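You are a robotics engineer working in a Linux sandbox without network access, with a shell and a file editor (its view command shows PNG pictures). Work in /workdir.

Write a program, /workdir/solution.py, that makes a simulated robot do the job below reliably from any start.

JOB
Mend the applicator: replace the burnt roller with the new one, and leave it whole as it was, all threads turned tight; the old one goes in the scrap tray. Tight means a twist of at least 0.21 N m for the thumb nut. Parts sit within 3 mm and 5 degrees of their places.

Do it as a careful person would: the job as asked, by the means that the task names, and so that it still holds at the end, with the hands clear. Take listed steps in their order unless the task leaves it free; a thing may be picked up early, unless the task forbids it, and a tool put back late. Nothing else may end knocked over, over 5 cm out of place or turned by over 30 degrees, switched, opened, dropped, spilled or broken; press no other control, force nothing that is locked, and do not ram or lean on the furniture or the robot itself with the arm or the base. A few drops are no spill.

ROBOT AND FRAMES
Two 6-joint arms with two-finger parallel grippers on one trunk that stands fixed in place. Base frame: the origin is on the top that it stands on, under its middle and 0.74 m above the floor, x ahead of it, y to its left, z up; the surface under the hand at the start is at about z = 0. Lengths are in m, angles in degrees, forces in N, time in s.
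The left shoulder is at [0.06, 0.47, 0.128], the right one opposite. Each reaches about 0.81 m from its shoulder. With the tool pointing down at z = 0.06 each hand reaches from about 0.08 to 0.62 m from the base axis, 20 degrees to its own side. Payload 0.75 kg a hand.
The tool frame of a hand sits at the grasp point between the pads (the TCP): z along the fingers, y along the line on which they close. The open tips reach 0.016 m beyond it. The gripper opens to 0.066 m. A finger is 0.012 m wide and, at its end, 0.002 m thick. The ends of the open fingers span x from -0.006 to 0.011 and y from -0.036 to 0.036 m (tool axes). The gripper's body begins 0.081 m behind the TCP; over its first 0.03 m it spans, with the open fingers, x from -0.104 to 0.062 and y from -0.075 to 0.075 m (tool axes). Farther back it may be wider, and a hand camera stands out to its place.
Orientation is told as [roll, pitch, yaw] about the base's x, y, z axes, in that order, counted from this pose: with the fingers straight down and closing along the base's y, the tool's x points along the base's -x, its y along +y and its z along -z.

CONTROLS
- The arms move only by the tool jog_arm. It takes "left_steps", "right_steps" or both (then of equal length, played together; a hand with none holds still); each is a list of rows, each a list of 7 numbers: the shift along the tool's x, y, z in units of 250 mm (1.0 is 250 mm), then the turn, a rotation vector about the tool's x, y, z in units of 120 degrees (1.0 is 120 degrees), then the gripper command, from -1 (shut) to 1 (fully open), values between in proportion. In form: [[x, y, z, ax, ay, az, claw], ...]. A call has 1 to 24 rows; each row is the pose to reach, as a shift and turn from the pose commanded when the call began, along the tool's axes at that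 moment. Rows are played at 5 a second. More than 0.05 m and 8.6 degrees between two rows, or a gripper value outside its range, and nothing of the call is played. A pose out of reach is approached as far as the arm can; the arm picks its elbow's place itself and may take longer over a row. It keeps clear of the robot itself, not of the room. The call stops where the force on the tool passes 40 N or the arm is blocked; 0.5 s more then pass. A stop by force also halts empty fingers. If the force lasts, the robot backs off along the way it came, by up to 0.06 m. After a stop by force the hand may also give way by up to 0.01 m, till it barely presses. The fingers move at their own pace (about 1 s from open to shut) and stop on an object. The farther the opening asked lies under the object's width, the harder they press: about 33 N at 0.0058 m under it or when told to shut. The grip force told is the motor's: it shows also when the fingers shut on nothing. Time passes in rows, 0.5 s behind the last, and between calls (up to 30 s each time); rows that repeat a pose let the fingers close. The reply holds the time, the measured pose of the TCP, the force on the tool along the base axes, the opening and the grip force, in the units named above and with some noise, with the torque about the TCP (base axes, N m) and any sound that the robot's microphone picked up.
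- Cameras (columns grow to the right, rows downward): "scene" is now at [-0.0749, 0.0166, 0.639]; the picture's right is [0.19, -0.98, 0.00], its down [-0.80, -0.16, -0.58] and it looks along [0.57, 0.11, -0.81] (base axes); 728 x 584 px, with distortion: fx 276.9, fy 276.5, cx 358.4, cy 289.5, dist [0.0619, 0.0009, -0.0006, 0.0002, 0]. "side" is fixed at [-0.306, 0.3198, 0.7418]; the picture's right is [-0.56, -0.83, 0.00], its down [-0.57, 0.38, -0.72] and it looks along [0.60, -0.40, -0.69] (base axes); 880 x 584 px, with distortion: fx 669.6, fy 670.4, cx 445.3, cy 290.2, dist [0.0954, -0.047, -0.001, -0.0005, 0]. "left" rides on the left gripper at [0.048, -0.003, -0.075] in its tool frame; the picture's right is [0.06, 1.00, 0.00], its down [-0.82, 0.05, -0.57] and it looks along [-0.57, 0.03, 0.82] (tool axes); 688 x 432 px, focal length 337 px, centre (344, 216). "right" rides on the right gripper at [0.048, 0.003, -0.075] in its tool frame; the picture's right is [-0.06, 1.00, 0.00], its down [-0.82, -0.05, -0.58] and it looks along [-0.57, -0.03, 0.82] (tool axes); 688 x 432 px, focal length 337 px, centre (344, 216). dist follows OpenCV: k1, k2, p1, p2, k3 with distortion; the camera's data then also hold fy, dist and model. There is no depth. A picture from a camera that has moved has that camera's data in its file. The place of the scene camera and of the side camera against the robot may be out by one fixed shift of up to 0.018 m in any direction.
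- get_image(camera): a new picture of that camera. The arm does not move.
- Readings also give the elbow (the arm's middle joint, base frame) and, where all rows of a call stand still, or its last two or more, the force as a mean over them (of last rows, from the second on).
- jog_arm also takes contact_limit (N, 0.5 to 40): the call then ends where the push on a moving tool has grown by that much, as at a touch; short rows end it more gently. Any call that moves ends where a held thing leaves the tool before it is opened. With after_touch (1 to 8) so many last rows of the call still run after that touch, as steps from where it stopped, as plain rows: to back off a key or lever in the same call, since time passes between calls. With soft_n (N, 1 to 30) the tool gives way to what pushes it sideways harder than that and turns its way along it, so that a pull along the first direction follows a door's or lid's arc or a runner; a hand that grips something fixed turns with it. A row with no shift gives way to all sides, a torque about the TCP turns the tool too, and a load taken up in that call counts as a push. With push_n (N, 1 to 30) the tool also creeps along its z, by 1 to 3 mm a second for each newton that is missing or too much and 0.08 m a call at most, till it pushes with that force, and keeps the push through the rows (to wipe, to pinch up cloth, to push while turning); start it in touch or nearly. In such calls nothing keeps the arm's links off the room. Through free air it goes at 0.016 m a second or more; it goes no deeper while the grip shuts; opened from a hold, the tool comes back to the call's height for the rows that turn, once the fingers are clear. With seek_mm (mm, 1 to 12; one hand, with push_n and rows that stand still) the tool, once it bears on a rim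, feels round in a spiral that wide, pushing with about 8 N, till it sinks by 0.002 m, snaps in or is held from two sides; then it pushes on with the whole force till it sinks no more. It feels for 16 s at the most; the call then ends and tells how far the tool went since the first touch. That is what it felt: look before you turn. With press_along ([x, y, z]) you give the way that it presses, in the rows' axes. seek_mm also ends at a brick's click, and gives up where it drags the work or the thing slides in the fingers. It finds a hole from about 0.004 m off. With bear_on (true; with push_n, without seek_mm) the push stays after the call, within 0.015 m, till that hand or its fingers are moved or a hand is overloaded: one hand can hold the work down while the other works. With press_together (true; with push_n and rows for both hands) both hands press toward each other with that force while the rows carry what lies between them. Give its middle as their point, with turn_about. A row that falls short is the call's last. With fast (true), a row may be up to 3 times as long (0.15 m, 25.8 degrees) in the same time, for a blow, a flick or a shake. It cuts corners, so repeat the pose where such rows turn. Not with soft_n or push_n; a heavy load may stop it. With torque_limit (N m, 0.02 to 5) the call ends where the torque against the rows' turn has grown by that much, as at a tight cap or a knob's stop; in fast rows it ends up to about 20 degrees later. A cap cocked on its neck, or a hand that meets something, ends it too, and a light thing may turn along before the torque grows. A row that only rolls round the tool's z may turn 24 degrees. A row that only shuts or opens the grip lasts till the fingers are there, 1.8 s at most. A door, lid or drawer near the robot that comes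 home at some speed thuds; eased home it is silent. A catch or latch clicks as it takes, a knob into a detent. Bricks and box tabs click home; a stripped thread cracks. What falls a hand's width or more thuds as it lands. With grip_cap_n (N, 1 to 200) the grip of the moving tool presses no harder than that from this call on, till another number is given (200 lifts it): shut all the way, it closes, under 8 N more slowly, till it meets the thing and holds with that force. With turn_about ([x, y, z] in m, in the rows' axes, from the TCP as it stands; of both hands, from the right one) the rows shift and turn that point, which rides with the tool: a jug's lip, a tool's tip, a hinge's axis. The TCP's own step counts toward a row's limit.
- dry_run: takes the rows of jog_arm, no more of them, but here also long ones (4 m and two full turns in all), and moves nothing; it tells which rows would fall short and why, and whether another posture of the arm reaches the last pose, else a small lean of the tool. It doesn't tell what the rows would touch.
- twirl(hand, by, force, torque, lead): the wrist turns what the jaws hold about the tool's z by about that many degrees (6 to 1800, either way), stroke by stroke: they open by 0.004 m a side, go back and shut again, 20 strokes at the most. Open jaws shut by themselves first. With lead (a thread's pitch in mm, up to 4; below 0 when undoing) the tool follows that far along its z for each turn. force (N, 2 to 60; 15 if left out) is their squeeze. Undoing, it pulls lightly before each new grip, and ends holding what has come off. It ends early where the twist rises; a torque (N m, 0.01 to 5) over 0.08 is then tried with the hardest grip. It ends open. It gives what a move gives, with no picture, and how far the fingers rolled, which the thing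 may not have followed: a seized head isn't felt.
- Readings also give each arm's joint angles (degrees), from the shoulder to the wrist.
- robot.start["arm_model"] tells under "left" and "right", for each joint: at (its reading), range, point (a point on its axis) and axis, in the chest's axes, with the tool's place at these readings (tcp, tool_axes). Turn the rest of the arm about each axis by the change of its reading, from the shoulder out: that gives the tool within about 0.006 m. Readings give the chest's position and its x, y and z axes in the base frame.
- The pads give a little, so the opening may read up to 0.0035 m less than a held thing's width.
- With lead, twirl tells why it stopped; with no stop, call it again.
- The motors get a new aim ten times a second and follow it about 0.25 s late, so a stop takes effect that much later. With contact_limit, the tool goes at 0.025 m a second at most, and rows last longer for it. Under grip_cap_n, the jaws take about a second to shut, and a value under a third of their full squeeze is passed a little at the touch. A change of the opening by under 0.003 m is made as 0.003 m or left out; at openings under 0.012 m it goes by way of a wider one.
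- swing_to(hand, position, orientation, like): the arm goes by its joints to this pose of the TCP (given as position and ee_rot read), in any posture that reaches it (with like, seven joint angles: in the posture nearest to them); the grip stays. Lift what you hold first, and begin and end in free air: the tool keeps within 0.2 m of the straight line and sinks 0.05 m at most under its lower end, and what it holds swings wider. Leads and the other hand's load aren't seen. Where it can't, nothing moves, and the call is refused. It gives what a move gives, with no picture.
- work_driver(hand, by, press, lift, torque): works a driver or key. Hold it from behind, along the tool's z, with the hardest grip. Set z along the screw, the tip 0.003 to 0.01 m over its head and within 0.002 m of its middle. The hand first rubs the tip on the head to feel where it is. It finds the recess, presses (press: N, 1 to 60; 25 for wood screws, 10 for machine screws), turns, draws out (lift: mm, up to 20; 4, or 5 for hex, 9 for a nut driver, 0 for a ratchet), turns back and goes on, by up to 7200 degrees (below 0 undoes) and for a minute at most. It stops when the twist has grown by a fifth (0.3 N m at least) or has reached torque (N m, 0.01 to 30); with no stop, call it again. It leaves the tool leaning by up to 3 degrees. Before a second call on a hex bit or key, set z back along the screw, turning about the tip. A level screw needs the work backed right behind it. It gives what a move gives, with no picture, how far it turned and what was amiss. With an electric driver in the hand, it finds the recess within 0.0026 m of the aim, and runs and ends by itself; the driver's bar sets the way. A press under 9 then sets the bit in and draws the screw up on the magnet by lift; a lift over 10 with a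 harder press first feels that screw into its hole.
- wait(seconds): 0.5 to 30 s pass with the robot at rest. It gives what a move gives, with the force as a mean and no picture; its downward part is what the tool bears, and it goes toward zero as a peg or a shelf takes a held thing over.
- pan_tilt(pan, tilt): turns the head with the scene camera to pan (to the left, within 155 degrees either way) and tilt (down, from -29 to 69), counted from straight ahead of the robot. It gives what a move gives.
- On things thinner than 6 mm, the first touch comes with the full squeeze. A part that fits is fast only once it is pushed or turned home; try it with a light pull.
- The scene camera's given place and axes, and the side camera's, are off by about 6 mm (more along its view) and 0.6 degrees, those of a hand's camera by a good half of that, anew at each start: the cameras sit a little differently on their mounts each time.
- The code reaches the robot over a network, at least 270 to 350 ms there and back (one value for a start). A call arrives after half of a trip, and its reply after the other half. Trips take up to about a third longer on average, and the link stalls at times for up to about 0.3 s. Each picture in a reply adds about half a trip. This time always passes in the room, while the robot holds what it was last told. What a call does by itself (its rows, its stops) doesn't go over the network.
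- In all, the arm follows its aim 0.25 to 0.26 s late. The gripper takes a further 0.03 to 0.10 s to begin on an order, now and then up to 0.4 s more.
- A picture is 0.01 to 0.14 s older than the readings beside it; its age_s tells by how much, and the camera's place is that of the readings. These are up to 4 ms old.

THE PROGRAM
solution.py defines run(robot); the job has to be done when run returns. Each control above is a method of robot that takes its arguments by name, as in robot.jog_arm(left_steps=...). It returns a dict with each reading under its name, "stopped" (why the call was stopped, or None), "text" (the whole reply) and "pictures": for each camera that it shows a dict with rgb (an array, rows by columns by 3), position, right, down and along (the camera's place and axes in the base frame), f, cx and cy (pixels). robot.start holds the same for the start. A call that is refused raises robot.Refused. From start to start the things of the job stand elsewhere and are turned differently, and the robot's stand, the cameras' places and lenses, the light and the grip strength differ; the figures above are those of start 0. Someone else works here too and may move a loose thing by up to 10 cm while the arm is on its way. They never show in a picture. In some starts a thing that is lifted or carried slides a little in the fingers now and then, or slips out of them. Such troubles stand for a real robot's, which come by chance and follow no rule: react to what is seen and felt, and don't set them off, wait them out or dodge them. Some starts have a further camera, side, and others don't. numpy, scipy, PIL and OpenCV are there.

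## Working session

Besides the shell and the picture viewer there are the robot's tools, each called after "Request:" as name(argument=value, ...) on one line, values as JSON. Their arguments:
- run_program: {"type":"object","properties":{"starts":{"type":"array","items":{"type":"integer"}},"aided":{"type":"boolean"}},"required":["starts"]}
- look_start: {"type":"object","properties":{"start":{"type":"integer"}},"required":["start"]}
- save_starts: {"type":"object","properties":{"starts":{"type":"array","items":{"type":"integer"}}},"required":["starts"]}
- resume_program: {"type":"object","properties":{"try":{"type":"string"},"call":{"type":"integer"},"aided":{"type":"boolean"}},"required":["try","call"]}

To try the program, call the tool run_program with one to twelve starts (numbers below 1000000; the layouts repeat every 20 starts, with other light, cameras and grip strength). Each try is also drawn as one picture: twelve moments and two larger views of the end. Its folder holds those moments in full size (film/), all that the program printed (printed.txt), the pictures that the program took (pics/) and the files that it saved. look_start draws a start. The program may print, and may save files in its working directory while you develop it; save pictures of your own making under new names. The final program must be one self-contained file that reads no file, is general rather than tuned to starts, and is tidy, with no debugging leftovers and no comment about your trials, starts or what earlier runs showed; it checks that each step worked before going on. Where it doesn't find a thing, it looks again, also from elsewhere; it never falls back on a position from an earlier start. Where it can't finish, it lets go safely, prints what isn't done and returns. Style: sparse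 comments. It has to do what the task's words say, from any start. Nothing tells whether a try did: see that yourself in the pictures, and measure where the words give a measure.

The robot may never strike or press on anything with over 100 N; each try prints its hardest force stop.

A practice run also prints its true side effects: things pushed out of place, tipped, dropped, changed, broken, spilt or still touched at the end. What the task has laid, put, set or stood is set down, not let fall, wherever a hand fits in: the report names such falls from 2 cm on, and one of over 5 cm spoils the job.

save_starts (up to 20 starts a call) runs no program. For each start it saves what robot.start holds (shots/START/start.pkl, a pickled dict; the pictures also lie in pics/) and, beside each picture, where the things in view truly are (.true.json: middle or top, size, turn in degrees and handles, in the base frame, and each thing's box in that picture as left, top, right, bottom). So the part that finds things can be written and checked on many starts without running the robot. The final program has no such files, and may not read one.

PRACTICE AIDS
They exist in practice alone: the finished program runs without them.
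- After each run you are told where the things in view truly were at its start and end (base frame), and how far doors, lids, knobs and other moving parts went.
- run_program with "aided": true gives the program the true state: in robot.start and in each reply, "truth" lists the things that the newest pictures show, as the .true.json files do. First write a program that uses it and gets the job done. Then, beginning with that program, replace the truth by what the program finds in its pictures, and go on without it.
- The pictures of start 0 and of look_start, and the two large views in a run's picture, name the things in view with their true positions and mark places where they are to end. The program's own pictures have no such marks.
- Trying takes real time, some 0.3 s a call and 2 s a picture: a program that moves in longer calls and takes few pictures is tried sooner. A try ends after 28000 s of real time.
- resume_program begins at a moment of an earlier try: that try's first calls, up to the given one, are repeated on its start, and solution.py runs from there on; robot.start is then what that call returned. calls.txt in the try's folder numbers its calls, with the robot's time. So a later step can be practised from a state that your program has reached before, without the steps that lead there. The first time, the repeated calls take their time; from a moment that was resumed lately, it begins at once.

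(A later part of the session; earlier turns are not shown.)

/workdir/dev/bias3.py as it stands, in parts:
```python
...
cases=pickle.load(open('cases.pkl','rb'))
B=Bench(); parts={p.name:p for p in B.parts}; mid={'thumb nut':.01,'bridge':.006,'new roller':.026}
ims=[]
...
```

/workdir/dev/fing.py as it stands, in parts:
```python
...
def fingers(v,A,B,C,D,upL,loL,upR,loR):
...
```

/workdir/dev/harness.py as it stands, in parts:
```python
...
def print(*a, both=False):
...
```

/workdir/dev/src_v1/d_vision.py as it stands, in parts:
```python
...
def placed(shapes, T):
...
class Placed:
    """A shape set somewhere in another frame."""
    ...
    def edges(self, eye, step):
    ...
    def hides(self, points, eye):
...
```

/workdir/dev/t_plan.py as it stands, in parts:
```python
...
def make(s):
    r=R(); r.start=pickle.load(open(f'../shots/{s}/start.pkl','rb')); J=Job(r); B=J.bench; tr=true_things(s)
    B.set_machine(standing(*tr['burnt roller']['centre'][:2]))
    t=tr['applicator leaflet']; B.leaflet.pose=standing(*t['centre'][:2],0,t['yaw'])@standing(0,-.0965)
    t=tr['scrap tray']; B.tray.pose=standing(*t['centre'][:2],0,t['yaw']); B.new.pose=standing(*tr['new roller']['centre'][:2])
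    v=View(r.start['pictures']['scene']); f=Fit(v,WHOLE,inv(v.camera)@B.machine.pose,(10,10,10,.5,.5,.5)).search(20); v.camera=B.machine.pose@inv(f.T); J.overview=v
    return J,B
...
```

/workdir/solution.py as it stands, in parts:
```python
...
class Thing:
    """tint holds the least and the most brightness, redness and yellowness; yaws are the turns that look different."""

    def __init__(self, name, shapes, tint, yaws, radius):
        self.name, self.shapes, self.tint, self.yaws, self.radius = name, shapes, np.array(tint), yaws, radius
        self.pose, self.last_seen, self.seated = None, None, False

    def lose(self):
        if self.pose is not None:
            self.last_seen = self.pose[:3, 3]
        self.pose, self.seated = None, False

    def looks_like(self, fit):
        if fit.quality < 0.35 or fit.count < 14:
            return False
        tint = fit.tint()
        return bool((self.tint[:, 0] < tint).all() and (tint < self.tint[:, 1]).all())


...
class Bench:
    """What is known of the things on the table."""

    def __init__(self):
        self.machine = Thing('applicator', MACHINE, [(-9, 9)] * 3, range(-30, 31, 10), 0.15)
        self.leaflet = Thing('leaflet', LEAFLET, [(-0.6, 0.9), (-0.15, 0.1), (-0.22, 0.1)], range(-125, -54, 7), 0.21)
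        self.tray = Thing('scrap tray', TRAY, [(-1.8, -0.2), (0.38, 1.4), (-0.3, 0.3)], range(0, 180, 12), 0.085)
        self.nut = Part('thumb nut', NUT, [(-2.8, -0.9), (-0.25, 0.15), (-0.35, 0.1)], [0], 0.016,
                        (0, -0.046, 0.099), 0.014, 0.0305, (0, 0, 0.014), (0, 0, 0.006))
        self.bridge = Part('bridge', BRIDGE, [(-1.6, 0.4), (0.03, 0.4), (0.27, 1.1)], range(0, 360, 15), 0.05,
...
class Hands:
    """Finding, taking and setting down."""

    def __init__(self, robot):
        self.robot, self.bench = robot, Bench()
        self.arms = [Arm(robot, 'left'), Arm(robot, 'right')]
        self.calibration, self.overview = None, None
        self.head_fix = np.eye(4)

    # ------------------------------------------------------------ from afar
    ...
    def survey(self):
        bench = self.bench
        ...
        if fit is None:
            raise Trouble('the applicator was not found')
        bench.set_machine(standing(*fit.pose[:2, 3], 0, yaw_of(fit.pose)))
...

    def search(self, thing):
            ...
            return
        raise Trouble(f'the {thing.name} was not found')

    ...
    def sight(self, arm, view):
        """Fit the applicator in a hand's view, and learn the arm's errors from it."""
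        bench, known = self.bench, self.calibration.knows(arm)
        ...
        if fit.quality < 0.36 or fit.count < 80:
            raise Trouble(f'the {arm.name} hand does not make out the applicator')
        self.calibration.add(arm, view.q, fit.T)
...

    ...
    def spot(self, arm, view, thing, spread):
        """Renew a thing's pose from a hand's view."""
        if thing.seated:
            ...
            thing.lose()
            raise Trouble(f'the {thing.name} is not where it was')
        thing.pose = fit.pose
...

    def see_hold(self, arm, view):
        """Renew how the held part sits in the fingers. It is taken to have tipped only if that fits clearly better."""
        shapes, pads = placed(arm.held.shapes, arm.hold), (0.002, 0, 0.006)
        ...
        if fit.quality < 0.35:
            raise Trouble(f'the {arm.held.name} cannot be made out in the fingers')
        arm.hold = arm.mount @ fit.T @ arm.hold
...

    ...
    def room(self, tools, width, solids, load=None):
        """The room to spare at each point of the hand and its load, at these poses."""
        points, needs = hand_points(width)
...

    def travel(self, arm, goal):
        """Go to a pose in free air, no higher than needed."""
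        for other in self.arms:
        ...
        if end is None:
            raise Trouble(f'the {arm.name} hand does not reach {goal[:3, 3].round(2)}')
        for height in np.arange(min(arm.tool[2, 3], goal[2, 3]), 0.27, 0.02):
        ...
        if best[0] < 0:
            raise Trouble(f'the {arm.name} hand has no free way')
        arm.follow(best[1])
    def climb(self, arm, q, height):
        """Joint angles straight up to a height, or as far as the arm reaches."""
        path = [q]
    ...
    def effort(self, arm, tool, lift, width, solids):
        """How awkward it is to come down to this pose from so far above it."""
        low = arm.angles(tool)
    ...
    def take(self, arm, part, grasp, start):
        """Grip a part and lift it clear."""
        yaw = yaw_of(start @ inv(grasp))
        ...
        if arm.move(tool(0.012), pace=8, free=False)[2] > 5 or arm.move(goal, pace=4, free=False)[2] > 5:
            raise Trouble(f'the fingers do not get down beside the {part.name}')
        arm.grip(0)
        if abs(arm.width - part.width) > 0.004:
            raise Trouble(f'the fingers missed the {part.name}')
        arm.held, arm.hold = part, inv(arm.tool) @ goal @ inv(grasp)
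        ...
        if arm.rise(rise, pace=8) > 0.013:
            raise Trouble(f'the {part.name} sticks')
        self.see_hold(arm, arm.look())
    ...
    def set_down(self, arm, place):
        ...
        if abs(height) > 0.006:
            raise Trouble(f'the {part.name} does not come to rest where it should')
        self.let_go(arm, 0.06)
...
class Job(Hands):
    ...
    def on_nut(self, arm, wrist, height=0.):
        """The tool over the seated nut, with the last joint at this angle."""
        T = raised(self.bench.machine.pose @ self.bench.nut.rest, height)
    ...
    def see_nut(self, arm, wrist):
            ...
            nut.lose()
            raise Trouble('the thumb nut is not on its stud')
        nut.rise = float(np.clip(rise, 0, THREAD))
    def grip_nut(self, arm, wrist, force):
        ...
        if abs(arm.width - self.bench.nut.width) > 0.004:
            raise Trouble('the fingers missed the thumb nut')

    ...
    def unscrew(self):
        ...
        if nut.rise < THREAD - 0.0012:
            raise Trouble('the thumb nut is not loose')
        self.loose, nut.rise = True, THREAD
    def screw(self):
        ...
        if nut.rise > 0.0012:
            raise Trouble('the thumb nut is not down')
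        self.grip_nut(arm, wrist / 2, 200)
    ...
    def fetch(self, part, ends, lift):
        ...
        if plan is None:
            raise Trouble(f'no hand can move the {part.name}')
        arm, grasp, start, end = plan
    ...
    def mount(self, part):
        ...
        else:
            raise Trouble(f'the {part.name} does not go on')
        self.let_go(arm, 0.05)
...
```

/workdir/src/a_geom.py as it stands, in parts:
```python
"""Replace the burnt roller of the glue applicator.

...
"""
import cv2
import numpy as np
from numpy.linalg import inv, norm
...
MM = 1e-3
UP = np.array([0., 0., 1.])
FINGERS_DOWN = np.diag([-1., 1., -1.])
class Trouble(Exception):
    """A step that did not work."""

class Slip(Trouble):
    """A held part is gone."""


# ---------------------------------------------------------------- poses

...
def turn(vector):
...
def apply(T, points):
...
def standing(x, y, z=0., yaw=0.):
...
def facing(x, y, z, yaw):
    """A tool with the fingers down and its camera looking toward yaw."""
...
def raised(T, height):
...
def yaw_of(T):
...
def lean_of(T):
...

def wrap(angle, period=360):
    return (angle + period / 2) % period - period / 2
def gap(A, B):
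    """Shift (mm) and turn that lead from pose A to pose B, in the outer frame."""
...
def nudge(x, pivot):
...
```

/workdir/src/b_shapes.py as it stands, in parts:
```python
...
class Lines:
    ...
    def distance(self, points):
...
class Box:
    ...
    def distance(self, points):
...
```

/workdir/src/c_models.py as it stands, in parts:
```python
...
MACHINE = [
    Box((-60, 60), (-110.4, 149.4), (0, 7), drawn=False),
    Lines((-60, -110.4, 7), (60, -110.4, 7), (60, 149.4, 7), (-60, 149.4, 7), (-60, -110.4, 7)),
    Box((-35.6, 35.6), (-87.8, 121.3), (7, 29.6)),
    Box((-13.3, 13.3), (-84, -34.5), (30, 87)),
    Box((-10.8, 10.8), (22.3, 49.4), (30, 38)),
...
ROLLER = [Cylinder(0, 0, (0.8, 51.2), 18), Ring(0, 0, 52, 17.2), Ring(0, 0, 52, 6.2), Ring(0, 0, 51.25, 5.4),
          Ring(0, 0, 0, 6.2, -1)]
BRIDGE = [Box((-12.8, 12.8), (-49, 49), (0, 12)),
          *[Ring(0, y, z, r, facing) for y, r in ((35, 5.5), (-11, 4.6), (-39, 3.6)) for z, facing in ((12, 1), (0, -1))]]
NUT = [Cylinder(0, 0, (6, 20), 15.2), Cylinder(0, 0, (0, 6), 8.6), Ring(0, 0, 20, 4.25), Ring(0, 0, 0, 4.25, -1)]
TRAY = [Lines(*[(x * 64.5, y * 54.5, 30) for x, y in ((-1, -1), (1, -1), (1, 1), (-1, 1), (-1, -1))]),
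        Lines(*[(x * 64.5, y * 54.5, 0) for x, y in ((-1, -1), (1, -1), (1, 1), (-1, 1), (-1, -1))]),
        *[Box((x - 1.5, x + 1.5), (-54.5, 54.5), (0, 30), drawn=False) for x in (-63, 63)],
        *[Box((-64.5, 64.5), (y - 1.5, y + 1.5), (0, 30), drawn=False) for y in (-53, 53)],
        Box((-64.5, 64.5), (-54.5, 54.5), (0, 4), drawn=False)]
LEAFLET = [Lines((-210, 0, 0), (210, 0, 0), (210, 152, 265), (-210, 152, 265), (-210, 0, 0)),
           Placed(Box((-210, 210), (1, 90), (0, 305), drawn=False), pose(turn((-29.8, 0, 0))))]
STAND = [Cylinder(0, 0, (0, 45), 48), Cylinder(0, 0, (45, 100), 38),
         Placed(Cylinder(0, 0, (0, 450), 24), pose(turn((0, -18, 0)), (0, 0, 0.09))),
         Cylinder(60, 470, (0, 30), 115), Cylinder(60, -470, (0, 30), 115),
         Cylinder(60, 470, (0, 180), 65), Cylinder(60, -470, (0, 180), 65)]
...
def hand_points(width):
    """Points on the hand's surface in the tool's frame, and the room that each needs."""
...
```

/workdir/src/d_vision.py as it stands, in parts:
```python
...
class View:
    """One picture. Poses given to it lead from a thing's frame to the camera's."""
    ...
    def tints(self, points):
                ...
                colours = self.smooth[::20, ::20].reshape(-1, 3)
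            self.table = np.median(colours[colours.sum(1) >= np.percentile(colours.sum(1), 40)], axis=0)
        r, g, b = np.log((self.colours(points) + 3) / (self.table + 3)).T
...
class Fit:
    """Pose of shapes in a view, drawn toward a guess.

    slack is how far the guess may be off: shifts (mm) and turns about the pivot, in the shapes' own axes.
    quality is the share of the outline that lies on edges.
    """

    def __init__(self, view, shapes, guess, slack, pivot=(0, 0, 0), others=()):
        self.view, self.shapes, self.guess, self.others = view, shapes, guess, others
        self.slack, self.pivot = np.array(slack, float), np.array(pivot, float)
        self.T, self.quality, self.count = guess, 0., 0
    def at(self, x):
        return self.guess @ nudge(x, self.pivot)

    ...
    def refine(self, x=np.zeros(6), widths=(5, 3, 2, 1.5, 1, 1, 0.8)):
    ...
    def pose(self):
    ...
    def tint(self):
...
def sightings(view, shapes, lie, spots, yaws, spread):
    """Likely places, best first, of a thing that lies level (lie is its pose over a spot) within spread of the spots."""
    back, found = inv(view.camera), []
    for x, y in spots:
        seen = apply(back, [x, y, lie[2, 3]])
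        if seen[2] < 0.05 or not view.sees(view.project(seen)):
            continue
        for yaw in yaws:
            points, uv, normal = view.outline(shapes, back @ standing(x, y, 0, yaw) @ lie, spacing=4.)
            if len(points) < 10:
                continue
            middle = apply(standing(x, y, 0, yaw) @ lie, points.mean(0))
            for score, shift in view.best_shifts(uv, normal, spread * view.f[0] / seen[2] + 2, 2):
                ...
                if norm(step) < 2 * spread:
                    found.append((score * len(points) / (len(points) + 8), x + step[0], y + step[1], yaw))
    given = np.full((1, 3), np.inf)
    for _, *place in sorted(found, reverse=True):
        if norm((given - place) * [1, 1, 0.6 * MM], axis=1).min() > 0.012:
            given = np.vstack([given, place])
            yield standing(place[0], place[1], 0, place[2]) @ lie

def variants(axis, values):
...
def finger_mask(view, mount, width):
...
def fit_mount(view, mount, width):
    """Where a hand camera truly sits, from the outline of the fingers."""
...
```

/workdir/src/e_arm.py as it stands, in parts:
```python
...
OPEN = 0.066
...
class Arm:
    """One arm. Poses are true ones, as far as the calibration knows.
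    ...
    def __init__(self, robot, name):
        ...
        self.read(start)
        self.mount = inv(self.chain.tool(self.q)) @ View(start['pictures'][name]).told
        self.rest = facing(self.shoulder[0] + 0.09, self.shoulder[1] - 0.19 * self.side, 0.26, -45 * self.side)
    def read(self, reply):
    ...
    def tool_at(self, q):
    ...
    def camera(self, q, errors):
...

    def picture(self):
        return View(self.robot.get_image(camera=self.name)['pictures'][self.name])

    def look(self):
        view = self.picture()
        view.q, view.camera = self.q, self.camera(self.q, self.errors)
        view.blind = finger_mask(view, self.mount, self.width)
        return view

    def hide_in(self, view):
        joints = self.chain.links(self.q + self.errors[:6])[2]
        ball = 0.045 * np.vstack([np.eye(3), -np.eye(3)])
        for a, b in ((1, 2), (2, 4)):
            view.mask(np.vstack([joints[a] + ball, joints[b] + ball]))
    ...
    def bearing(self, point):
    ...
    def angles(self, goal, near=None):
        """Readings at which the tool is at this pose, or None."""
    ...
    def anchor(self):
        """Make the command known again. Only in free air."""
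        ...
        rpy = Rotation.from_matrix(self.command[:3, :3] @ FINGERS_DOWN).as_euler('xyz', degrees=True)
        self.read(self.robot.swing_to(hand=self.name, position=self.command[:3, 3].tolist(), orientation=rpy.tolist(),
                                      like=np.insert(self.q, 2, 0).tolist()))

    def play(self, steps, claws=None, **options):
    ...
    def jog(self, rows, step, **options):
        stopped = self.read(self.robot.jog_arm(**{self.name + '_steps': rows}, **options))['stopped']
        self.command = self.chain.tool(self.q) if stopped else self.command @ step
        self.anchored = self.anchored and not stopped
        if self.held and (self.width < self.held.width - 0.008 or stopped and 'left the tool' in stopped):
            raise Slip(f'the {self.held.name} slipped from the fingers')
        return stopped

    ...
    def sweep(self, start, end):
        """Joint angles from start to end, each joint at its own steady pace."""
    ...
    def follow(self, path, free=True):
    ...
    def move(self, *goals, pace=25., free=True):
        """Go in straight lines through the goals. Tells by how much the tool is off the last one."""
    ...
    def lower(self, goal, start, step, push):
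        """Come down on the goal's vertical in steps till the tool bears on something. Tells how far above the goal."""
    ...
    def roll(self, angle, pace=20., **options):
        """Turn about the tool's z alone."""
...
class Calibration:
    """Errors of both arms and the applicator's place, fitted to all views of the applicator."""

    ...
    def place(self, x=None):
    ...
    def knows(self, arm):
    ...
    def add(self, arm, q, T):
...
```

```bash
cd /workdir; cp -r src dev/src_v2; python3 - <<'E'
import re
def sub(f,a,b,n=1):
    s=open(f).read(); assert s.count(a)>=1,(f,a); open(f,'w').write(s.replace(a,b) if n==0 else s.replace(a,b,n))
f='src/a_geom.py'
sub(f,'import cv2\n','from itertools import islice, product\n\nimport cv2\n')
sub(f,'''def wrap(''','''def tilt_of(tool):
    return lean_of(tool @ pose(FINGERS_DOWN))


def wrap(''')
f='src/d_vision.py'
sub(f,'''            self.table = np.median(''','''            redness = np.log((colours[:, 0] + 3) / (colours[:, 1] + 3))
            colours = colours[redness < np.percentile(redness, 15) + 0.2]
            self.table = np.median(''')
sub(f,'''    slack is how far the guess may be off: shifts (mm) and turns about the pivot, in the shapes' own axes.
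''','''    slack is how far the guess may be off: shifts (mm) and turns about the pivot, along the given axes.
''')
sub(f,'''pivot=(0, 0, 0), others=()):
        self.view, self.shapes, self.guess, self.others = view, shapes, guess, others
''','''pivot=(0, 0, 0), others=(), axes=np.eye(3)):
        self.view, self.shapes, self.guess, self.others, self.axes = view, shapes, guess, others, axes
''')
sub(f,'''        return self.guess @ nudge(x, self.pivot)''','''        return self.guess @ nudge(np.r_[self.axes @ x[:3], self.axes @ x[3:]], self.pivot)''')
sub(f,'''    """Likely places, best first, of a thing that lies level (lie is its pose over a spot) within spread of the spots."""
    back, found = inv(view.camera), []
    for x, y in spots:
        seen = apply(back, [x, y, lie[2, 3]])
''','''    """Likely poses, best first, of a thing within spread of the spots; lie is its pose over a spot."""
    back, found = inv(view.camera), []
    for x, y, z in spots:
        seen = apply(back, [x, y, z])
''')
sub(f,'back @ standing(x, y, 0, yaw) @ lie','back @ standing(x, y, z, yaw) @ lie')
sub(f,'apply(standing(x, y, 0, yaw) @ lie','apply(standing(x, y, z, yaw) @ lie')
sub(f,'x + step[0], y + step[1], yaw))','x + step[0], y + step[1], z, yaw))')
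sub(f,'np.full((1, 3), np.inf)','np.full((1, 4), np.inf)')
sub(f,'[1, 1, 0.6 * MM]','[1, 1, 2, 0.6 * MM]')
sub(f,'standing(place[0], place[1], 0, place[2]) @ lie','standing(*place) @ lie')
f='src/e_arm.py'
sub(f,'''        self.read(self.robot.swing_to(hand=self.name, position=self.command[:3, 3].tolist(), orientation=rpy.tolist(),
                                      like=np.insert(self.q, 2, 0).tolist()))
''','''        with suppress(self.robot.Refused):
            self.read(self.robot.swing_to(hand=self.name, position=self.command[:3, 3].tolist(), orientation=rpy.tolist(),
                                          like=np.insert(self.q, 2, 0).tolist()))
''')
sub('src/a_geom.py','from itertools','from contextlib import suppress\nfrom itertools')
sub(f,'''        stopped = self.read(self.robot.jog_arm(**{self.name + '_steps': rows}, **options))['stopped']
''','''        try:
            stopped = self.read(self.robot.jog_arm(**{self.name + '_steps': rows}, **options))['stopped']
        except self.robot.Refused as reason:
            raise Trouble(f'a move was refused: {reason}') from None
''')
sub(f,'''            raise Slip(f'the {self.held.name} slipped from the fingers')
''','''            part, self.held = self.held, None
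            part.last_seen = self.tool[:3, 3]
            raise Trouble(f'the {part.name} slipped from the fingers')
''')
sub('src/a_geom.py','''class Slip(Trouble):
    """A held part is gone."""


''','')
sub(f,'''    def picture(self):
        return View(self.robot.get_image(camera=self.name)['pictures'][self.name])

    def look(self):
        view = self.picture()
        view.q, view.camera = self.q, self.camera(self.q, self.errors)
        view.blind = finger_mask(view, self.mount, self.width)
        return view
''','''    def picture(self):
        return View(self.robot.get_image(camera=self.name)['pictures'][self.name])

    def look(self):
        view = self.picture()
        view.q, view.camera = self.q, self.camera(self.q, self.errors)
        view.blind = finger_mask(view, self.mount, self.width)
        return view

    def load(self):
        """The held part as something that hides others from the hand's camera."""
        return [(self.held.shapes, inv(self.mount) @ self.hold)] if self.held else []
''')
E
cat > src/f_world.py <<'E'


# ---------------------------------------------------------------- things

THREAD = 0.008  # how high above its seat the nut comes free
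TABLE_TINT = np.array([(-0.75, 0.35), (-0.1, 0.1), (-0.12, 0.12)])


def within(tints, bounds):
    return ((bounds[:, 0] < tints) & (tints < bounds[:, 1])).all(-1)


def circle(middle, radius):
    a = np.linspace(0, 2 * np.pi, 24, endpoint=False)
    return middle + radius * np.column_stack([np.cos(a), np.sin(a), 0 * a])


def disc(middle, radius):
    return np.vstack([circle(middle, radius * share) for share in (0.3, 0.65, 1)])


def table_spots(step, x=(0, 0.56), y=(-0.45, 0.46)):
    return np.mgrid[x[0]:x[1]:step, y[0]:y[1]:step, 0:1].reshape(3, -1).T


def grasp(spot, pad, yaw=0, tilt=0):
    """The tool in a part's frame, when spot on the part lies at pad on the tool (mm)."""
    return facing(*np.array(spot) * MM, yaw) @ pose(turn((0, tilt, 0))) @ pose(None, -np.array(pad) * MM)


class Thing:
    """tint holds the least and the most brightness, redness and yellowness; yaws are the turns that look different."""

    def __init__(self, name, shapes, tint, yaws, radius):
        self.name, self.shapes, self.tint, self.radius = name, shapes, np.array(tint), radius
        self.lies, self.middle = [(np.eye(4), yaws)], np.zeros(3)
        self.pose, self.last_seen, self.seated = None, None, False

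    def lose(self):
        if self.pose is not None:
            self.last_seen = apply(self.pose, self.middle)
        self.pose, self.seated = None, False

    def looks_like(self, fit, quality=0.35):
        return fit.quality > quality and fit.count > 13 and bool(within(fit.tint(), self.tint))


class Part(Thing):
    """A part that slides down pins to its seat, from entry above it. tilts are the other ways in which it may lie."""

    def __init__(self, name, shapes, tint, radius, seat, entry, width, grasps, tilts=(), yaws=(0,)):
        super().__init__(name, shapes, tint, yaws, radius)
        self.seat, self.entry, self.width, self.opening = standing(*seat), entry, width, width + 0.02
        self.rise = 0.  # how far above its seat it rests
        self.grasps = self.pulls = grasps
        self.points = np.concatenate([p for shape in shapes for z in (-1, 1) for p, _ in shape.edges(np.array([1, 1, z]), 0.008)])
        self.middle = UP * self.points[:, 2].max() / 2
        self.spins = [standing(0, 0, 0, yaw) for yaw in (range(0, 360, 15) if len(yaws) == 1 else (0,))]
        for tilt in tilts:
            T = pose(turn((0, tilt, 0))) @ pose(None, -self.middle)
            self.lies.append((raised(T, -apply(T, self.points)[:, 2].min()), range(0, 360, 20) if tilt % 180 else (0,)))

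    @property
    def rest(self):
        return raised(self.seat, self.rise)

    @property
    def stands(self):
        return lean_of(self.pose) < 10 and self.pose[2, 3] < 0.005

    @property
    def lift(self):
        return self.entry - self.rise + 0.02 if self.seated else 0.06


def roller(name, tint):
    grasps = [grasp((0, 0, 35), (3, 0, 2), tilt=tilt) for tilt in (0, 10, -10, 20, -20)]
    grasps += [grasp((0, 0, 31), (4.7, 0, 8), tilt=tilt) for tilt in (40, -50)]
    part = Part(name, ROLLER, tint, 0.018, (0, 0, 0.034), 0.064, 0.0358, grasps, tilts=(90,))
    part.spins += [nudge(np.array([0, 0, 0, 180, 0, 0]), part.middle) @ spin for spin in part.spins]
    return part


def thumb_nut():
    grasps = [grasp((0, 0, 14), (0, 0, 6))]
    grasps += [grasp((0, 0, 13), (4.7, 0, 9), tilt=tilt) for tilt in (20, -20, 40, -50)]
    grasps += [grasp((0, 0, 11), (4.7, 0, 11), tilt=tilt) for tilt in (130, -140)]
    return Part('thumb nut', NUT, [(-2.8, -0.9), (-0.25, 0.15), (-0.35, 0.1)], 0.016, (0, -0.046, 0.099), 0.014, 0.0305,
                grasps, tilts=(90, 180, 42))


def bridge():
    """It is put on by the stud's hole, where a push does not tip it, and pulled off between pillar and roller."""
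    part = Part('bridge', BRIDGE, [(-1.6, 0.4), (0.03, 0.4), (0.27, 1.1)], 0.05, (0, -0.035, 0.087), 0.026, 0.0257,
                [grasp((0, -9, 6), (4.5, 0, 12), yaw) for yaw in (90, -90)], yaws=range(0, 360, 15))
    part.pulls = [grasp((0, 11.5, 6), (4.5, 0, 12), yaw) for yaw in (90, -90)]
    return part


class Bench:
    """What is known of the things on the table."""

    def __init__(self):
        self.machine = Thing('applicator', MACHINE, [(-9, 9)] * 3, range(-30, 31, 10), 0.15)
        self.leaflet = Thing('leaflet', LEAFLET, [(-0.6, 0.9), (-0.15, 0.1), (-0.22, 0.1)], range(-125, -54, 7), 0.21)
        self.tray = Thing('scrap tray', TRAY, [(-1.8, 0), (0.38, 1.4), (-0.3, 0.3)], range(0, 180, 12), 0.085)
        self.nut, self.bridge = thumb_nut(), bridge()
        self.old = roller('burnt roller', [(-1.8, -0.2), (0.1, 0.55), (0.03, 0.55)])
        self.new = roller('new roller', [(-0.9, 0.6), (-0.2, 0.08), (-0.28, 0.08)])
        self.parts = [self.nut, self.bridge, self.old, self.new]
        self.nut.seated = self.bridge.seated = self.old.seated = True

    @property
    def scrapped(self):
        if self.old.pose is None or self.tray.pose is None:
            return False
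        return bool((np.abs(apply(inv(self.tray.pose) @ self.old.pose, self.old.middle)) < (0.05, 0.04, 0.036)).all())

    def set_machine(self, T):
        self.machine.pose = T
        for part in self.parts:
            if part.seated:
                part.pose = T @ part.rest

    def assembly(self, but=None):
        return MACHINE + [s for part in self.parts if part.seated and part is not but for s in placed(part.shapes, part.rest)]

    def things(self, but=None):
        return [thing for thing in (self.machine, self.leaflet, self.tray, *self.parts)
                if thing.pose is not None and thing is not but]

    def solids(self, but=None):
        return STAND + [Placed(shape, thing.pose) for thing in self.things(but) for shape in thing.shapes
                        if not isinstance(shape, Lines)]

    def floors(self, thing, step, **bounds):
        """A grid of spots on which a thing could lie: on the table, the applicator or the tray."""
        spots, heights = table_spots(step / 3, **bounds), np.arange(0.1, 0, -0.001)
        columns = (spots[:, None] + heights[:, None] * UP).reshape(-1, 3)
        inside = distance(self.solids(thing), columns).reshape(len(spots), -1) < 0
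        spots[:, :2] = np.round(spots[:, :2] / step) * step
        spots[:, 2] = np.where(inside.any(1), heights[inside.argmax(1)], 0)
        return np.unique(spots[~inside[:, 0]], axis=0)

    def share(self, view, points, tint=TABLE_TINT, also=()):
        """How many of these points are in sight, and the share of them that has this tint."""
        hidden = np.any([shape.hides(points, view.camera[:3, 3]) for shape in (*self.solids(), *also)], axis=0)
        tints = view.tints(apply(inv(view.camera), points[~hidden]))
        return len(tints), within(tints, tint).sum() / (len(tints) + 1)

    def fit(self, view, thing, T, slack, others=()):
        """A fit of a thing near the pose T, with the slack along the table's axes."""
        shapes = self.assembly() if thing is self.machine else thing.shapes
        return Fit(view, shapes, inv(view.camera) @ T, slack, thing.middle, [(self.solids(thing), inv(view.camera)), *others],
                   T[:3, :3].T)

    def find(self, view, thing, spots, spread, fallen=False, others=()):
        """The best fit of a thing near one of the spots, or None. Only a fallen thing may lie in any way."""
        solids, shapes = self.solids(thing), self.assembly() if thing is self.machine else thing.shapes

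        def possible(T):
            middle = apply(T, [thing.middle]) + 0.004 * UP
            if distance(solids, middle)[0] < 0.006 or any(s.hides(middle + 0.01 * UP, view.camera[:3, 3])[0] for s in solids):
                return False
            if not fallen:
                return True
            points = apply(T, thing.points)
            return -0.005 < min(distance(solids, points).min(), points[:, 2].min()) < 0.005

        def merit(fit):
            return fit.quality * fit.count / (fit.count + 10)

        def apart(fit):
            count, share = self.share(view, circle(fit.pose[:3, 3] * [1, 1, 0], thing.radius + 0.012), also=placed(shapes, fit.pose))
            return fallen or thing not in self.parts or share > 0.5

        fits = [self.fit(view, thing, T, (10, 10, view.doubt, 0.5, 0.5, 6), others).refine(widths=(3, 2, 1.5, 1, 1))
                for lie, yaws in thing.lies[:None if fallen else 1]
                for T in islice(filter(possible, sightings(view, shapes, lie, spots, yaws, spread)), 10)]
        fits = sorted((fit for fit in fits if thing.looks_like(fit, 0.25) and apart(fit)), key=merit, reverse=True)
        if fallen and fits:
            askew = max((self.fit(view, thing, fit.pose, (6, 6, 6, 12, 12, 8)).refine() for fit in fits[:4]), key=merit)
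            if merit(askew) > merit(fits[0]) + 0.1:
                fits = [askew]
        return fits[0] if fits and thing.looks_like(fits[0], 0.43) else None
E
cat > src/g_hands.py <<'E'


# ---------------------------------------------------------------- looking and handling

class Hands:
    """Finding, taking and setting down."""

    def __init__(self, robot):
        self.robot, self.bench = robot, Bench()
        self.arms = [Arm(robot, 'left'), Arm(robot, 'right')]
        self.calibration, self.overview = None, None

    def nearest_arm(self, point=None):
        if point is None:
            point = (self.bench.machine.pose @ self.bench.nut.seat)[:3, 3]
        return min(self.arms, key=lambda arm: norm(arm.shoulder - point))

    # ------------------------------------------------------------ from afar

    def look_around(self, camera='scene'):
        """A picture of the bench. The applicator, once known, tells where the camera truly is."""
        view, machine = View(self.robot.get_image(camera=camera)['pictures'][camera]), self.bench.machine
        for arm in self.arms:
            arm.hide_in(view)
        view.doubt = 12.
        if machine.pose is not None:
            fit = self.bench.fit(view, machine, machine.pose, (20, 20, 12, 0.5, 0.5, 2)).search(30)
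            if machine.looks_like(fit):
                view.camera, view.doubt = machine.pose @ inv(fit.T), 3.
        return view

    def overviews(self):
        """One picture after another: ahead, from the side camera if there is one, and with the head turned."""
        self.overview = self.look_around()
        yield self.overview
        if 'side' in self.robot.start['pictures']:
            yield self.look_around('side')
        for pan, tilt in ((40, 60), (-40, 60), (0, 40)):
            self.robot.pan_tilt(pan=pan, tilt=tilt)
            view = self.look_around()
            self.robot.pan_tilt(pan=0, tilt=58)
            yield view

    def get_ready(self):
        for arm in self.arms:
            arm.anchor()
            mount, quality = fit_mount(View(self.robot.start['pictures'][arm.name]), arm.mount, arm.width)
            arm.follow(arm.sweep(arm.q, arm.angles(arm.rest)))
            if quality < 0.6:
                mount, quality = max((mount, quality), fit_mount(arm.picture(), arm.mount, arm.width), key=lambda x: x[1])
            arm.mount = mount

    def survey(self):
        bench = self.bench
        for view in self.overviews():
            if bench.machine.pose is None and (fit := bench.find(view, bench.machine, table_spots(0.1), 0.06)):
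                bench.set_machine(standing(*fit.pose[:2, 3], 0, yaw_of(fit.pose)))
                view.camera, view.doubt = bench.machine.pose @ inv(fit.T), 3.
            for thing, spots, spread in ((bench.leaflet, table_spots(0.15, (0.3, 0.7)), 0.09),
                                         (bench.tray, table_spots(0.1), 0.06), (bench.new, table_spots(0.06), 0.036)):
                if thing.pose is None and bench.machine.pose is not None and (fit := bench.find(view, thing, spots, spread)):
                    thing.pose = fit.pose
            if len(bench.things()) == 7:
                break
        if bench.machine.pose is None:
            raise Trouble('the applicator was not found')
        self.calibration = Calibration(self.arms, bench.machine.pose)

    def hints(self, thing):
        """Places where a lost thing may be, the likeliest first."""
        bench, is_part = self.bench, thing in self.bench.parts
        near = bench.machine.pose[:3, 3] if thing.last_seen is None else thing.last_seen
        if thing.last_seen is not None:
            yield near
        for arm in self.arms:
            self.withdraw(arm)
        for view in self.overviews():
            if fit := bench.find(view, thing, bench.floors(thing, 0.06, x=(-0.1, 0.6), y=(-0.5, 0.5)), 0.036, is_part):
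                yield apply(fit.pose, thing.middle)
        yield from sorted(table_spots(0.12, (0.1, 0.47), (-0.36, 0.37)), key=lambda point: norm(point - near))[:14]

    def search(self, thing):
        for point in self.hints(thing):
            if self.look_for(thing, point, 0.19, 0.2):
                if thing.seated or thing is self.bench.tray or self.look_for(thing, apply(thing.pose, thing.middle), 0.1, 0.03):
                    return
                thing.pose = None
        raise Trouble(f'the {thing.name} was not found')

    # ------------------------------------------------------------ from near

    def look_for(self, thing, point, height, reach):
        """Look round a point with the nearer hand."""
        bench, arm = self.bench, self.nearest_arm(point)
        self.calibrate(arm)
        goal = self.viewpoint(arm, point, height)
        if goal is None:
            return False
        arm.grip(OPEN)
        self.travel(arm, goal)
        view, is_part = arm.look(), thing in bench.parts
        if is_part and thing.pose is None and norm((point - apply(bench.machine.pose, thing.seat[:3, 3]))[:2]) < 0.04:
            self.sight(arm, view)
            if self.on_pins(view, thing):
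                return True
        step = min(0.04, reach / 2)
        spots = bench.floors(thing, step, x=point[0] + np.array([-reach, reach]), y=point[1] + np.array([-reach, reach]))
        fit = bench.find(view, thing, spots, 0.65 * step, is_part)
        if fit:
            thing.pose = fit.pose
        return bool(fit)

    def sight(self, arm, view):
        """Fit the applicator in a hand's view, and learn the arm's errors from it."""
        bench, known = self.bench, self.calibration.knows(arm)
        slack, reach = [((12, 12, 10, 3, 3, 3), 70), ((4, 4, 4, 1.5, 1.5, 1.5), 30), ((2, 2, 2, 1, 1, 1), 16)][min(known, 2)]
        fit = Fit(view, bench.assembly(), inv(view.camera) @ self.calibration.place(), slack, Calibration.PIVOT, arm.load())
        fit.search(reach, variants(5, (-4, 0, 4) if known == 0 else (0,)), tries=5 if known == 0 else 3)
        if fit.quality < 0.36 or fit.count < 80:
            raise Trouble(f'the {arm.name} hand does not make out the applicator')
        self.calibration.add(arm, view.q, fit.T)
        view.camera = arm.camera(view.q, arm.errors)
        bench.set_machine(fit.pose)
        return fit

    def on_pins(self, view, part):
        """Whether a part is seen on its pins; notes how far above its seat."""
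        fit = self.bench.fit(view, part, self.bench.machine.pose @ part.seat, (0.4, 0.4, 8, 0.5, 0.5, 0.5))
        for height in np.arange(0, 11, 2.5):
            fit.refine(np.eye(6)[2] * height, widths=(3, 2, 1.5, 1, 1))
        if part.looks_like(fit, 0.42) and norm(fit.x[:2]) < 1.5:
            part.seated, part.rise = True, float(np.clip(fit.x[2] * MM, 0, THREAD))
            part.pose = self.bench.machine.pose @ part.rest
        else:
            part.lose()
        return fit if part.seated else None

    def spot(self, arm, view, thing, spread):
        """Renew a thing's pose from a hand's view."""
        if thing.seated:
            return self.sight(arm, view)
        fit = self.bench.fit(view, thing, thing.pose, (spread / MM, spread / MM, 2, 0.7, 0.7, 8), arm.load())
        fit.search(spread * view.f[0] / norm(fit.guess[:3, 3]) + 6, tries=4)
        if not thing.looks_like(fit):
            spots = table_spots(0.03, *(thing.pose[:2, 3:] + [-0.12, 0.13]))
            fit = self.bench.find(view, thing, spots, 0.02, others=arm.load())
        if fit is None:
            thing.lose()
            raise Trouble(f'the {thing.name} is not where it was')
        thing.pose = fit.pose
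        return fit

    def see_hold(self, arm, view):
        """Renew how the held part sits in the fingers. It is taken to have tipped only if that fits clearly better."""
        shapes, pads = placed(arm.held.shapes, arm.hold), (0.002, 0, 0.006)
        fit = Fit(view, shapes, inv(arm.mount), (3, 0.7, 3, 0.5, 0.5, 1.5), pads).search(30)
        tips = range(-8, 9, 8) if fit.quality > 0.55 else range(-48, 49, 8)
        tipped = Fit(view, shapes, inv(arm.mount), (5, 0.7, 5, 1.5, max(tips), 1.5), pads).search(50, variants(4, tips), len(tips))
        if tipped.quality > fit.quality + 0.07:
            fit = tipped
        if fit.quality < 0.35:
            raise Trouble(f'the {arm.held.name} cannot be made out in the fingers')
        arm.hold = arm.mount @ fit.T @ arm.hold
        return fit

    def viewpoint(self, arm, point, height, turned=0.):
        """A pose from which the hand's camera sees a point, turned away from looking straight outward, or None."""
        solids = self.bench.solids(arm.held)
        for back, up in sorted(product(np.arange(-0.04, 0.25, 0.02), (0, 0.03, 0.06, 0.09)), key=lambda x: abs(x[0]) + 2 * x[1]):
            T = standing(*point[:2], height + up, arm.bearing(point)) @ standing(-back, 0, 0, turned) @ facing(-0.02, 0, 0, 0)
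            q = arm.angles(T)
            if q is not None and q[2] > 45 and self.room(arm, [T], OPEN, solids).min() > 0.01:
                return T
        return None

    def calibrate(self, arm):
        for height, turned in ((0.21, 0), (0.18, 50), (0.165, -50), (0.19, 25), (0.2, -25)):
            if self.calibration.knows(arm) >= 3:
                return
            goal = self.viewpoint(arm, apply(self.bench.machine.pose, (0, -0.02, 0)), height, turned)
            if goal is not None:
                self.travel(arm, goal)
                with suppress(Trouble):
                    self.sight(arm, arm.look())
        if self.calibration.knows(arm) < 2:
            raise Trouble(f'the {arm.name} hand does not make out the applicator')

    # ------------------------------------------------------------ moving

    def room(self, arm, tools, width, solids, loaded=True):
        """The room to spare at each point of the hand and its load, at these poses."""
        points, needs = hand_points(width)
        if loaded and arm.held:
            points, needs = np.vstack([points, apply(arm.hold, arm.held.points)]), np.r_[needs, [0.002] * len(arm.held.points)]
        points = np.concatenate([apply(T, points) for T in tools])
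        return np.minimum(distance(solids, points), points[:, 2] + 0.001) - np.tile(needs, len(tools))

    def travel(self, arm, goal):
        """Go to a pose in free air, no higher than needed."""
        for other in self.arms:
            if other is not arm:
                self.withdraw(other)
        if not arm.anchored:
            arm.anchor()
        solids, end, best = self.bench.solids(arm.held), arm.angles(goal), (-np.inf, None)
        if end is None:
            raise Trouble(f'the {arm.name} hand does not reach {goal[:3, 3].round(2)}')
        for height in np.arange(min(arm.tool[2, 3], goal[2, 3], 0.26), 0.27, 0.02):
            up, down = self.climb(arm, arm.q, height), self.climb(arm, end, height)
            across = arm.sweep(up[-1], down[-1])
            room = self.room(arm, [arm.tool_at(q) for q in across], arm.width, solids).min()
            if room > best[0] + 0.002:
                best = room, up[1:] + across + down[-2::-1]
            if room > 0.012:
                break
        if best[0] < 0:
            raise Trouble(f'the {arm.name} hand has no free way')
        arm.follow(best[1])

    def climb(self, arm, q, height):
        """Joint angles straight up to a height, or as far as the arm reaches."""
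        path = [q]
        for rise in np.arange(0.02, height - arm.tool_at(q)[2, 3] + 0.015, 0.02):
            higher = arm.angles(raised(arm.tool_at(q), rise), path[-1])
            if higher is None:
                break
            path.append(higher)
        return path

    def withdraw(self, arm):
        if norm(gap(arm.tool, arm.rest)[:3]) > 40:
            self.travel(arm, arm.rest)

    def effort(self, arm, tool, lift, width, solids):
        """How awkward it is to come down to this pose from so far above it."""
        low = arm.angles(tool) if tilt_of(tool) < 56 else None
        high = None if low is None else arm.angles(raised(tool, lift), low)
        if high is None:
            return np.inf
        room = self.room(arm, [tool, raised(tool, lift / 2), raised(tool, lift)], width, solids, loaded=False)
        if room.min() < 0:
            return np.inf
        return np.exp(-room / 0.006).sum() / 25 + 3 * (25 / (high[2] - 11)) ** 2 + (low[5] / 170) ** 4 + (tilt_of(tool) / 22) ** 2

    def easiest(self, arm, part, grip, places, lift):
        """The least effort with which a part is held at one of these places, and its pose there."""
        solids, poses = self.bench.solids(part), [T @ spin for T in places for spin in part.spins]
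        efforts = [self.effort(arm, T @ grip, lift, part.opening, solids) for T in poses]
        return (min(efforts), poses[np.argmin(efforts)]) if poses else (np.inf, None)

    def plan(self, part, places, lift):
        """The arm, the grasp and the part's two poses that best bring it to one of the places, or None."""
        least, best = np.inf, None
        for arm, grip in product(self.arms, part.pulls if part.seated else part.grasps):
            first, start = self.easiest(arm, part, grip, [part.pose], part.lift)
            if first < least:
                last, end = self.easiest(arm, part, grip, places, lift)
                if first + last < least:
                    least, best = first + last, (arm, grip, start, end)
        return best

    def free_spots(self, part, near):
        """Batches of poses on bare table with room for the fingers, the nearest first. A nut on its head gets onto its rim."""
        bench, spots = self.bench, table_spots(0.03, (0.08, 0.42), (-0.39, 0.4))
        room = distance(bench.solids(part), spots + 0.005 * UP) - part.radius
        cost = norm((spots - near)[:, :2], axis=1) + 3 * np.maximum(0.07 - room, 0)
        if part is bench.nut and part.pose is not None and lean_of(part.pose) > 135:
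            lie, yaws = part.lies[1][0], range(0, 360, 30)
        else:
            lie, yaws = np.eye(4), range(-90, 91, 30) if part is bench.bridge else (0,)
        bare = (spots[k] for k in np.argsort(cost)
                if room[k] > 0.03 and bench.share(self.overview, disc(spots[k], part.radius + 0.02))[1] > 0.85)
        while batch := list(islice(bare, 4)):
            yield [standing(*spot, yaw) @ lie for spot in batch for yaw in yaws]

    # ------------------------------------------------------------ taking and leaving

    def take(self, arm, part, grip, start):
        """Grip a part and lift it clear."""
        self.calibrate(arm)
        spin = inv(part.rest if part.seated else np.eye(4)) @ inv(self.bench.machine.pose) @ start if part.seated else np.eye(4)
        if not part.seated:
            part.pose = start

        def tool():
            return part.pose @ spin @ grip

        arm.grip(part.opening if part.seated else OPEN)
        for back, spread in ((0.05, 0.003),) if part.seated else ((0.09, 0.025), (0.055, 0.006)):
            goal = tool()
            self.travel(arm, goal @ pose(None, -back * UP))
            self.spot(arm, arm.look(), part, spread)
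            if norm(gap(goal, tool())[:3]) > 25 or norm(gap(goal, tool())[3:]) > 20:
                raise Trouble(f'the {part.name} lies elsewhere now')
        if not part.seated:
            arm.grip(part.opening)
        goal = tool()
        arm.move(raised(goal, 0.035), pace=10)
        if arm.move(raised(goal, 0.012), pace=8, free=False)[2] > 5 or arm.move(goal, pace=4, free=False)[2] > 5:
            raise Trouble(f'the fingers do not get down beside the {part.name}')
        arm.grip(0)
        lift = part.lift
        part.lose()
        if abs(arm.width - part.width) > 0.004:
            raise Trouble(f'the fingers missed the {part.name}')
        arm.held, arm.hold = part, inv(arm.tool) @ goal @ inv(grip)
        arm.hold[1, 3] = inv(grip)[1, 3]
        if arm.rise(lift, pace=8) > 0.015:
            arm.move(goal, pace=8, free=False)
            arm.held = None
            raise Trouble(f'the {part.name} sticks')
        self.see_hold(arm, arm.look())

    def let_go(self, arm):
        """Open the fingers, and go up till the camera sees the part."""
        part = arm.held
        part.pose, arm.held = arm.tool @ arm.hold, None
        arm.grip(part.opening)
        arm.rise(0.05)

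    def set_down(self, arm, place, floor=TABLE_TINT):
        """Carry the held part to a place on a level surface of this tint, and leave it there."""
        part = arm.held
        self.travel(arm, raised(place @ inv(arm.hold), 0.065))
        view = arm.look()
        self.see_hold(arm, view)
        foot = apply(place, part.points)
        foot = np.column_stack([foot[:, :2], np.full(len(foot), foot[:, 2].min() + 0.001)])
        count, share = self.bench.share(view, foot.mean(0) + 1.4 * (foot - foot.mean(0)), floor, placed(part.shapes, arm.tool @ arm.hold))
        if count > 15 and share < 0.6:
            raise Trouble(f'the place for the {part.name} is not free')
        goal = place @ inv(arm.hold)
        arm.move(raised(goal, 0.02), pace=12)
        arm.move(raised(goal, 0.008), pace=5, free=False)
        if abs(arm.lower(goal, 0.008, 0.002, 4)) > 0.007:
            raise Trouble(f'the {part.name} does not come to rest where it should')
        self.let_go(arm)
        part.pose = place
        if tilt_of(goal) < 25:
            self.spot(arm, arm.look(), part, 0.005)
        else:
            part.lose()
E
cat > src/h_job.py <<'E'


# ---------------------------------------------------------------- the job

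STROKE = 220.
FEED = 0.00125 * STROKE / 360  # the nut's travel in one stroke
TIGHT, TIGHT_ENOUGH = 0.33, 0.26  # twist beyond the wrist's own friction; the second is for fingers that slip sooner
TRIES = [(0, 0), (0, 0), (1.2, 0), (-1.2, 0), (0, 1.2), (0, -1.2)]  # mm beside where the pins are seen


class Job(Hands):
    def __init__(self, robot):
        super().__init__(robot)
        self.ready = self.loose = self.tight = self.inspected = False

    # ------------------------------------------------------------ the thread

    def on_nut(self, arm, wrist, height=0.):
        """The tool over the seated nut, with the last joint at this angle."""
        T = raised(self.bench.machine.pose @ self.bench.nut.rest, height)
        return standing(*T[:3, 3], arm.bearing(T[:3, 3]) + arm.side * wrist) @ self.bench.nut.grasps[0]

    def see_nut(self, arm, wrist):
        self.calibrate(arm)
        arm.grip(self.bench.nut.opening)
        self.travel(arm, self.on_nut(arm, wrist, 0.04))
        view = arm.look()
        self.sight(arm, view)
        if not self.on_pins(view, self.bench.nut):
            raise Trouble('the thumb nut is not on its stud')

    def reach_nut(self, arm, wrist):
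        goal = self.on_nut(arm, wrist)
        if (np.abs(gap(arm.tool, goal)[:3]) > (1.5, 1.5, 2.5)).any():
            arm.move(raised(goal, 0.012), pace=10)
            arm.move(goal, pace=4)

    def grip_nut(self, arm, force):
        arm.grip(0, force)
        if abs(arm.width - self.bench.nut.width) > 0.004:
            raise Trouble('the fingers missed the thumb nut')

    def strokes(self, arm, way, count, force, **options):
        """Turn the nut down (way 1) or up (way -1), till it meets its stop."""
        nut, wrist = self.bench.nut, way * arm.side * STROKE / 2
        for stroke in range(count):
            if stroke:
                arm.roll(-way * STROKE)
            self.reach_nut(arm, wrist)
            self.grip_nut(arm, force)
            stopped = arm.roll(way * STROKE, **options)
            arm.grip(nut.opening - 0.006)
            nut.rise = float(np.clip(nut.rise - way * FEED, 0, THREAD))
            if stopped:
                break
        arm.rise(0.03)

    def unscrew(self):
        arm, nut = self.nearest_arm(), self.bench.nut
        wrist = -arm.side * STROKE / 2
        self.see_nut(arm, wrist)
        self.strokes(arm, -1, int((THREAD - nut.rise) / FEED) + 2, 200 if self.troubles else 25)
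        self.see_nut(arm, wrist)
        if nut.rise < THREAD - 0.0015:
            raise Trouble('the thumb nut is not loose')
        self.loose, nut.rise = True, THREAD

    def screw(self):
        arm, nut = self.nearest_arm(), self.bench.nut
        wrist = arm.side * STROKE / 2
        self.see_nut(arm, wrist)
        self.strokes(arm, 1, int(nut.rise / FEED) + 3, 15, torque_limit=0.1)
        self.see_nut(arm, wrist / 2)
        if nut.rise > 0.0012:
            raise Trouble('the thumb nut is not down')
        self.reach_nut(arm, wrist / 2)
        arm.roll(4)
        friction, most = np.clip(arm.twist, 0, 0.2), 0.
        self.grip_nut(arm, 200)
        for _ in range(50):
            arm.roll(1.5)
            most = max(most, arm.twist - friction)
            if most > TIGHT:
                break
        arm.grip(nut.opening)
        arm.rise(0.04)
        if most < TIGHT_ENOUGH:
            raise Trouble('the thumb nut is not tight')
        self.tight = True

    # ------------------------------------------------------------ the parts

    def park(self, part, near=None):
        """Stand a part on the table."""
        if near is None:
            near = 0.7 * self.bench.machine.pose[:3, 3] + 0.3 * self.nearest_arm(part.pose[:3, 3]).shoulder
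        for places in islice(self.free_spots(part, near), 12):
            if plan := self.plan(part, places, 0.065):
                arm, grip, start, end = plan
                self.take(arm, part, grip, start)
                return self.set_down(arm, end)
        raise Trouble(f'no hand can move the {part.name}')

    def put_away(self, arm):
        """Stand the held part on the table, however it sits in the fingers."""
        self.withdraw(arm)
        with suppress(Trouble):
            self.see_hold(arm, arm.look())
        self.overview = self.look_around()
        for places in self.free_spots(arm.held, 0.7 * self.bench.machine.pose[:3, 3] + 0.3 * arm.shoulder):
            effort, end = self.easiest(arm, arm.held, inv(arm.hold), places, 0.065)
            if np.isfinite(effort):
                return self.set_down(arm, end)
        raise Trouble(f'there is no place for the {arm.held.name}')

    def fetch(self, part, place, lift):
        """Take a part so that it can go to a place. Where no hand reaches both, it is only brought nearer."""
        plan = self.plan(part, [place], lift)
        if plan is None:
            self.park(part, (place[:3, 3] + part.pose[:3, 3]) / 2)
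            raise Trouble(f'the {part.name} has to be taken anew')
        arm, grip, start, end = plan
        self.take(arm, part, grip, start)
        return arm, end

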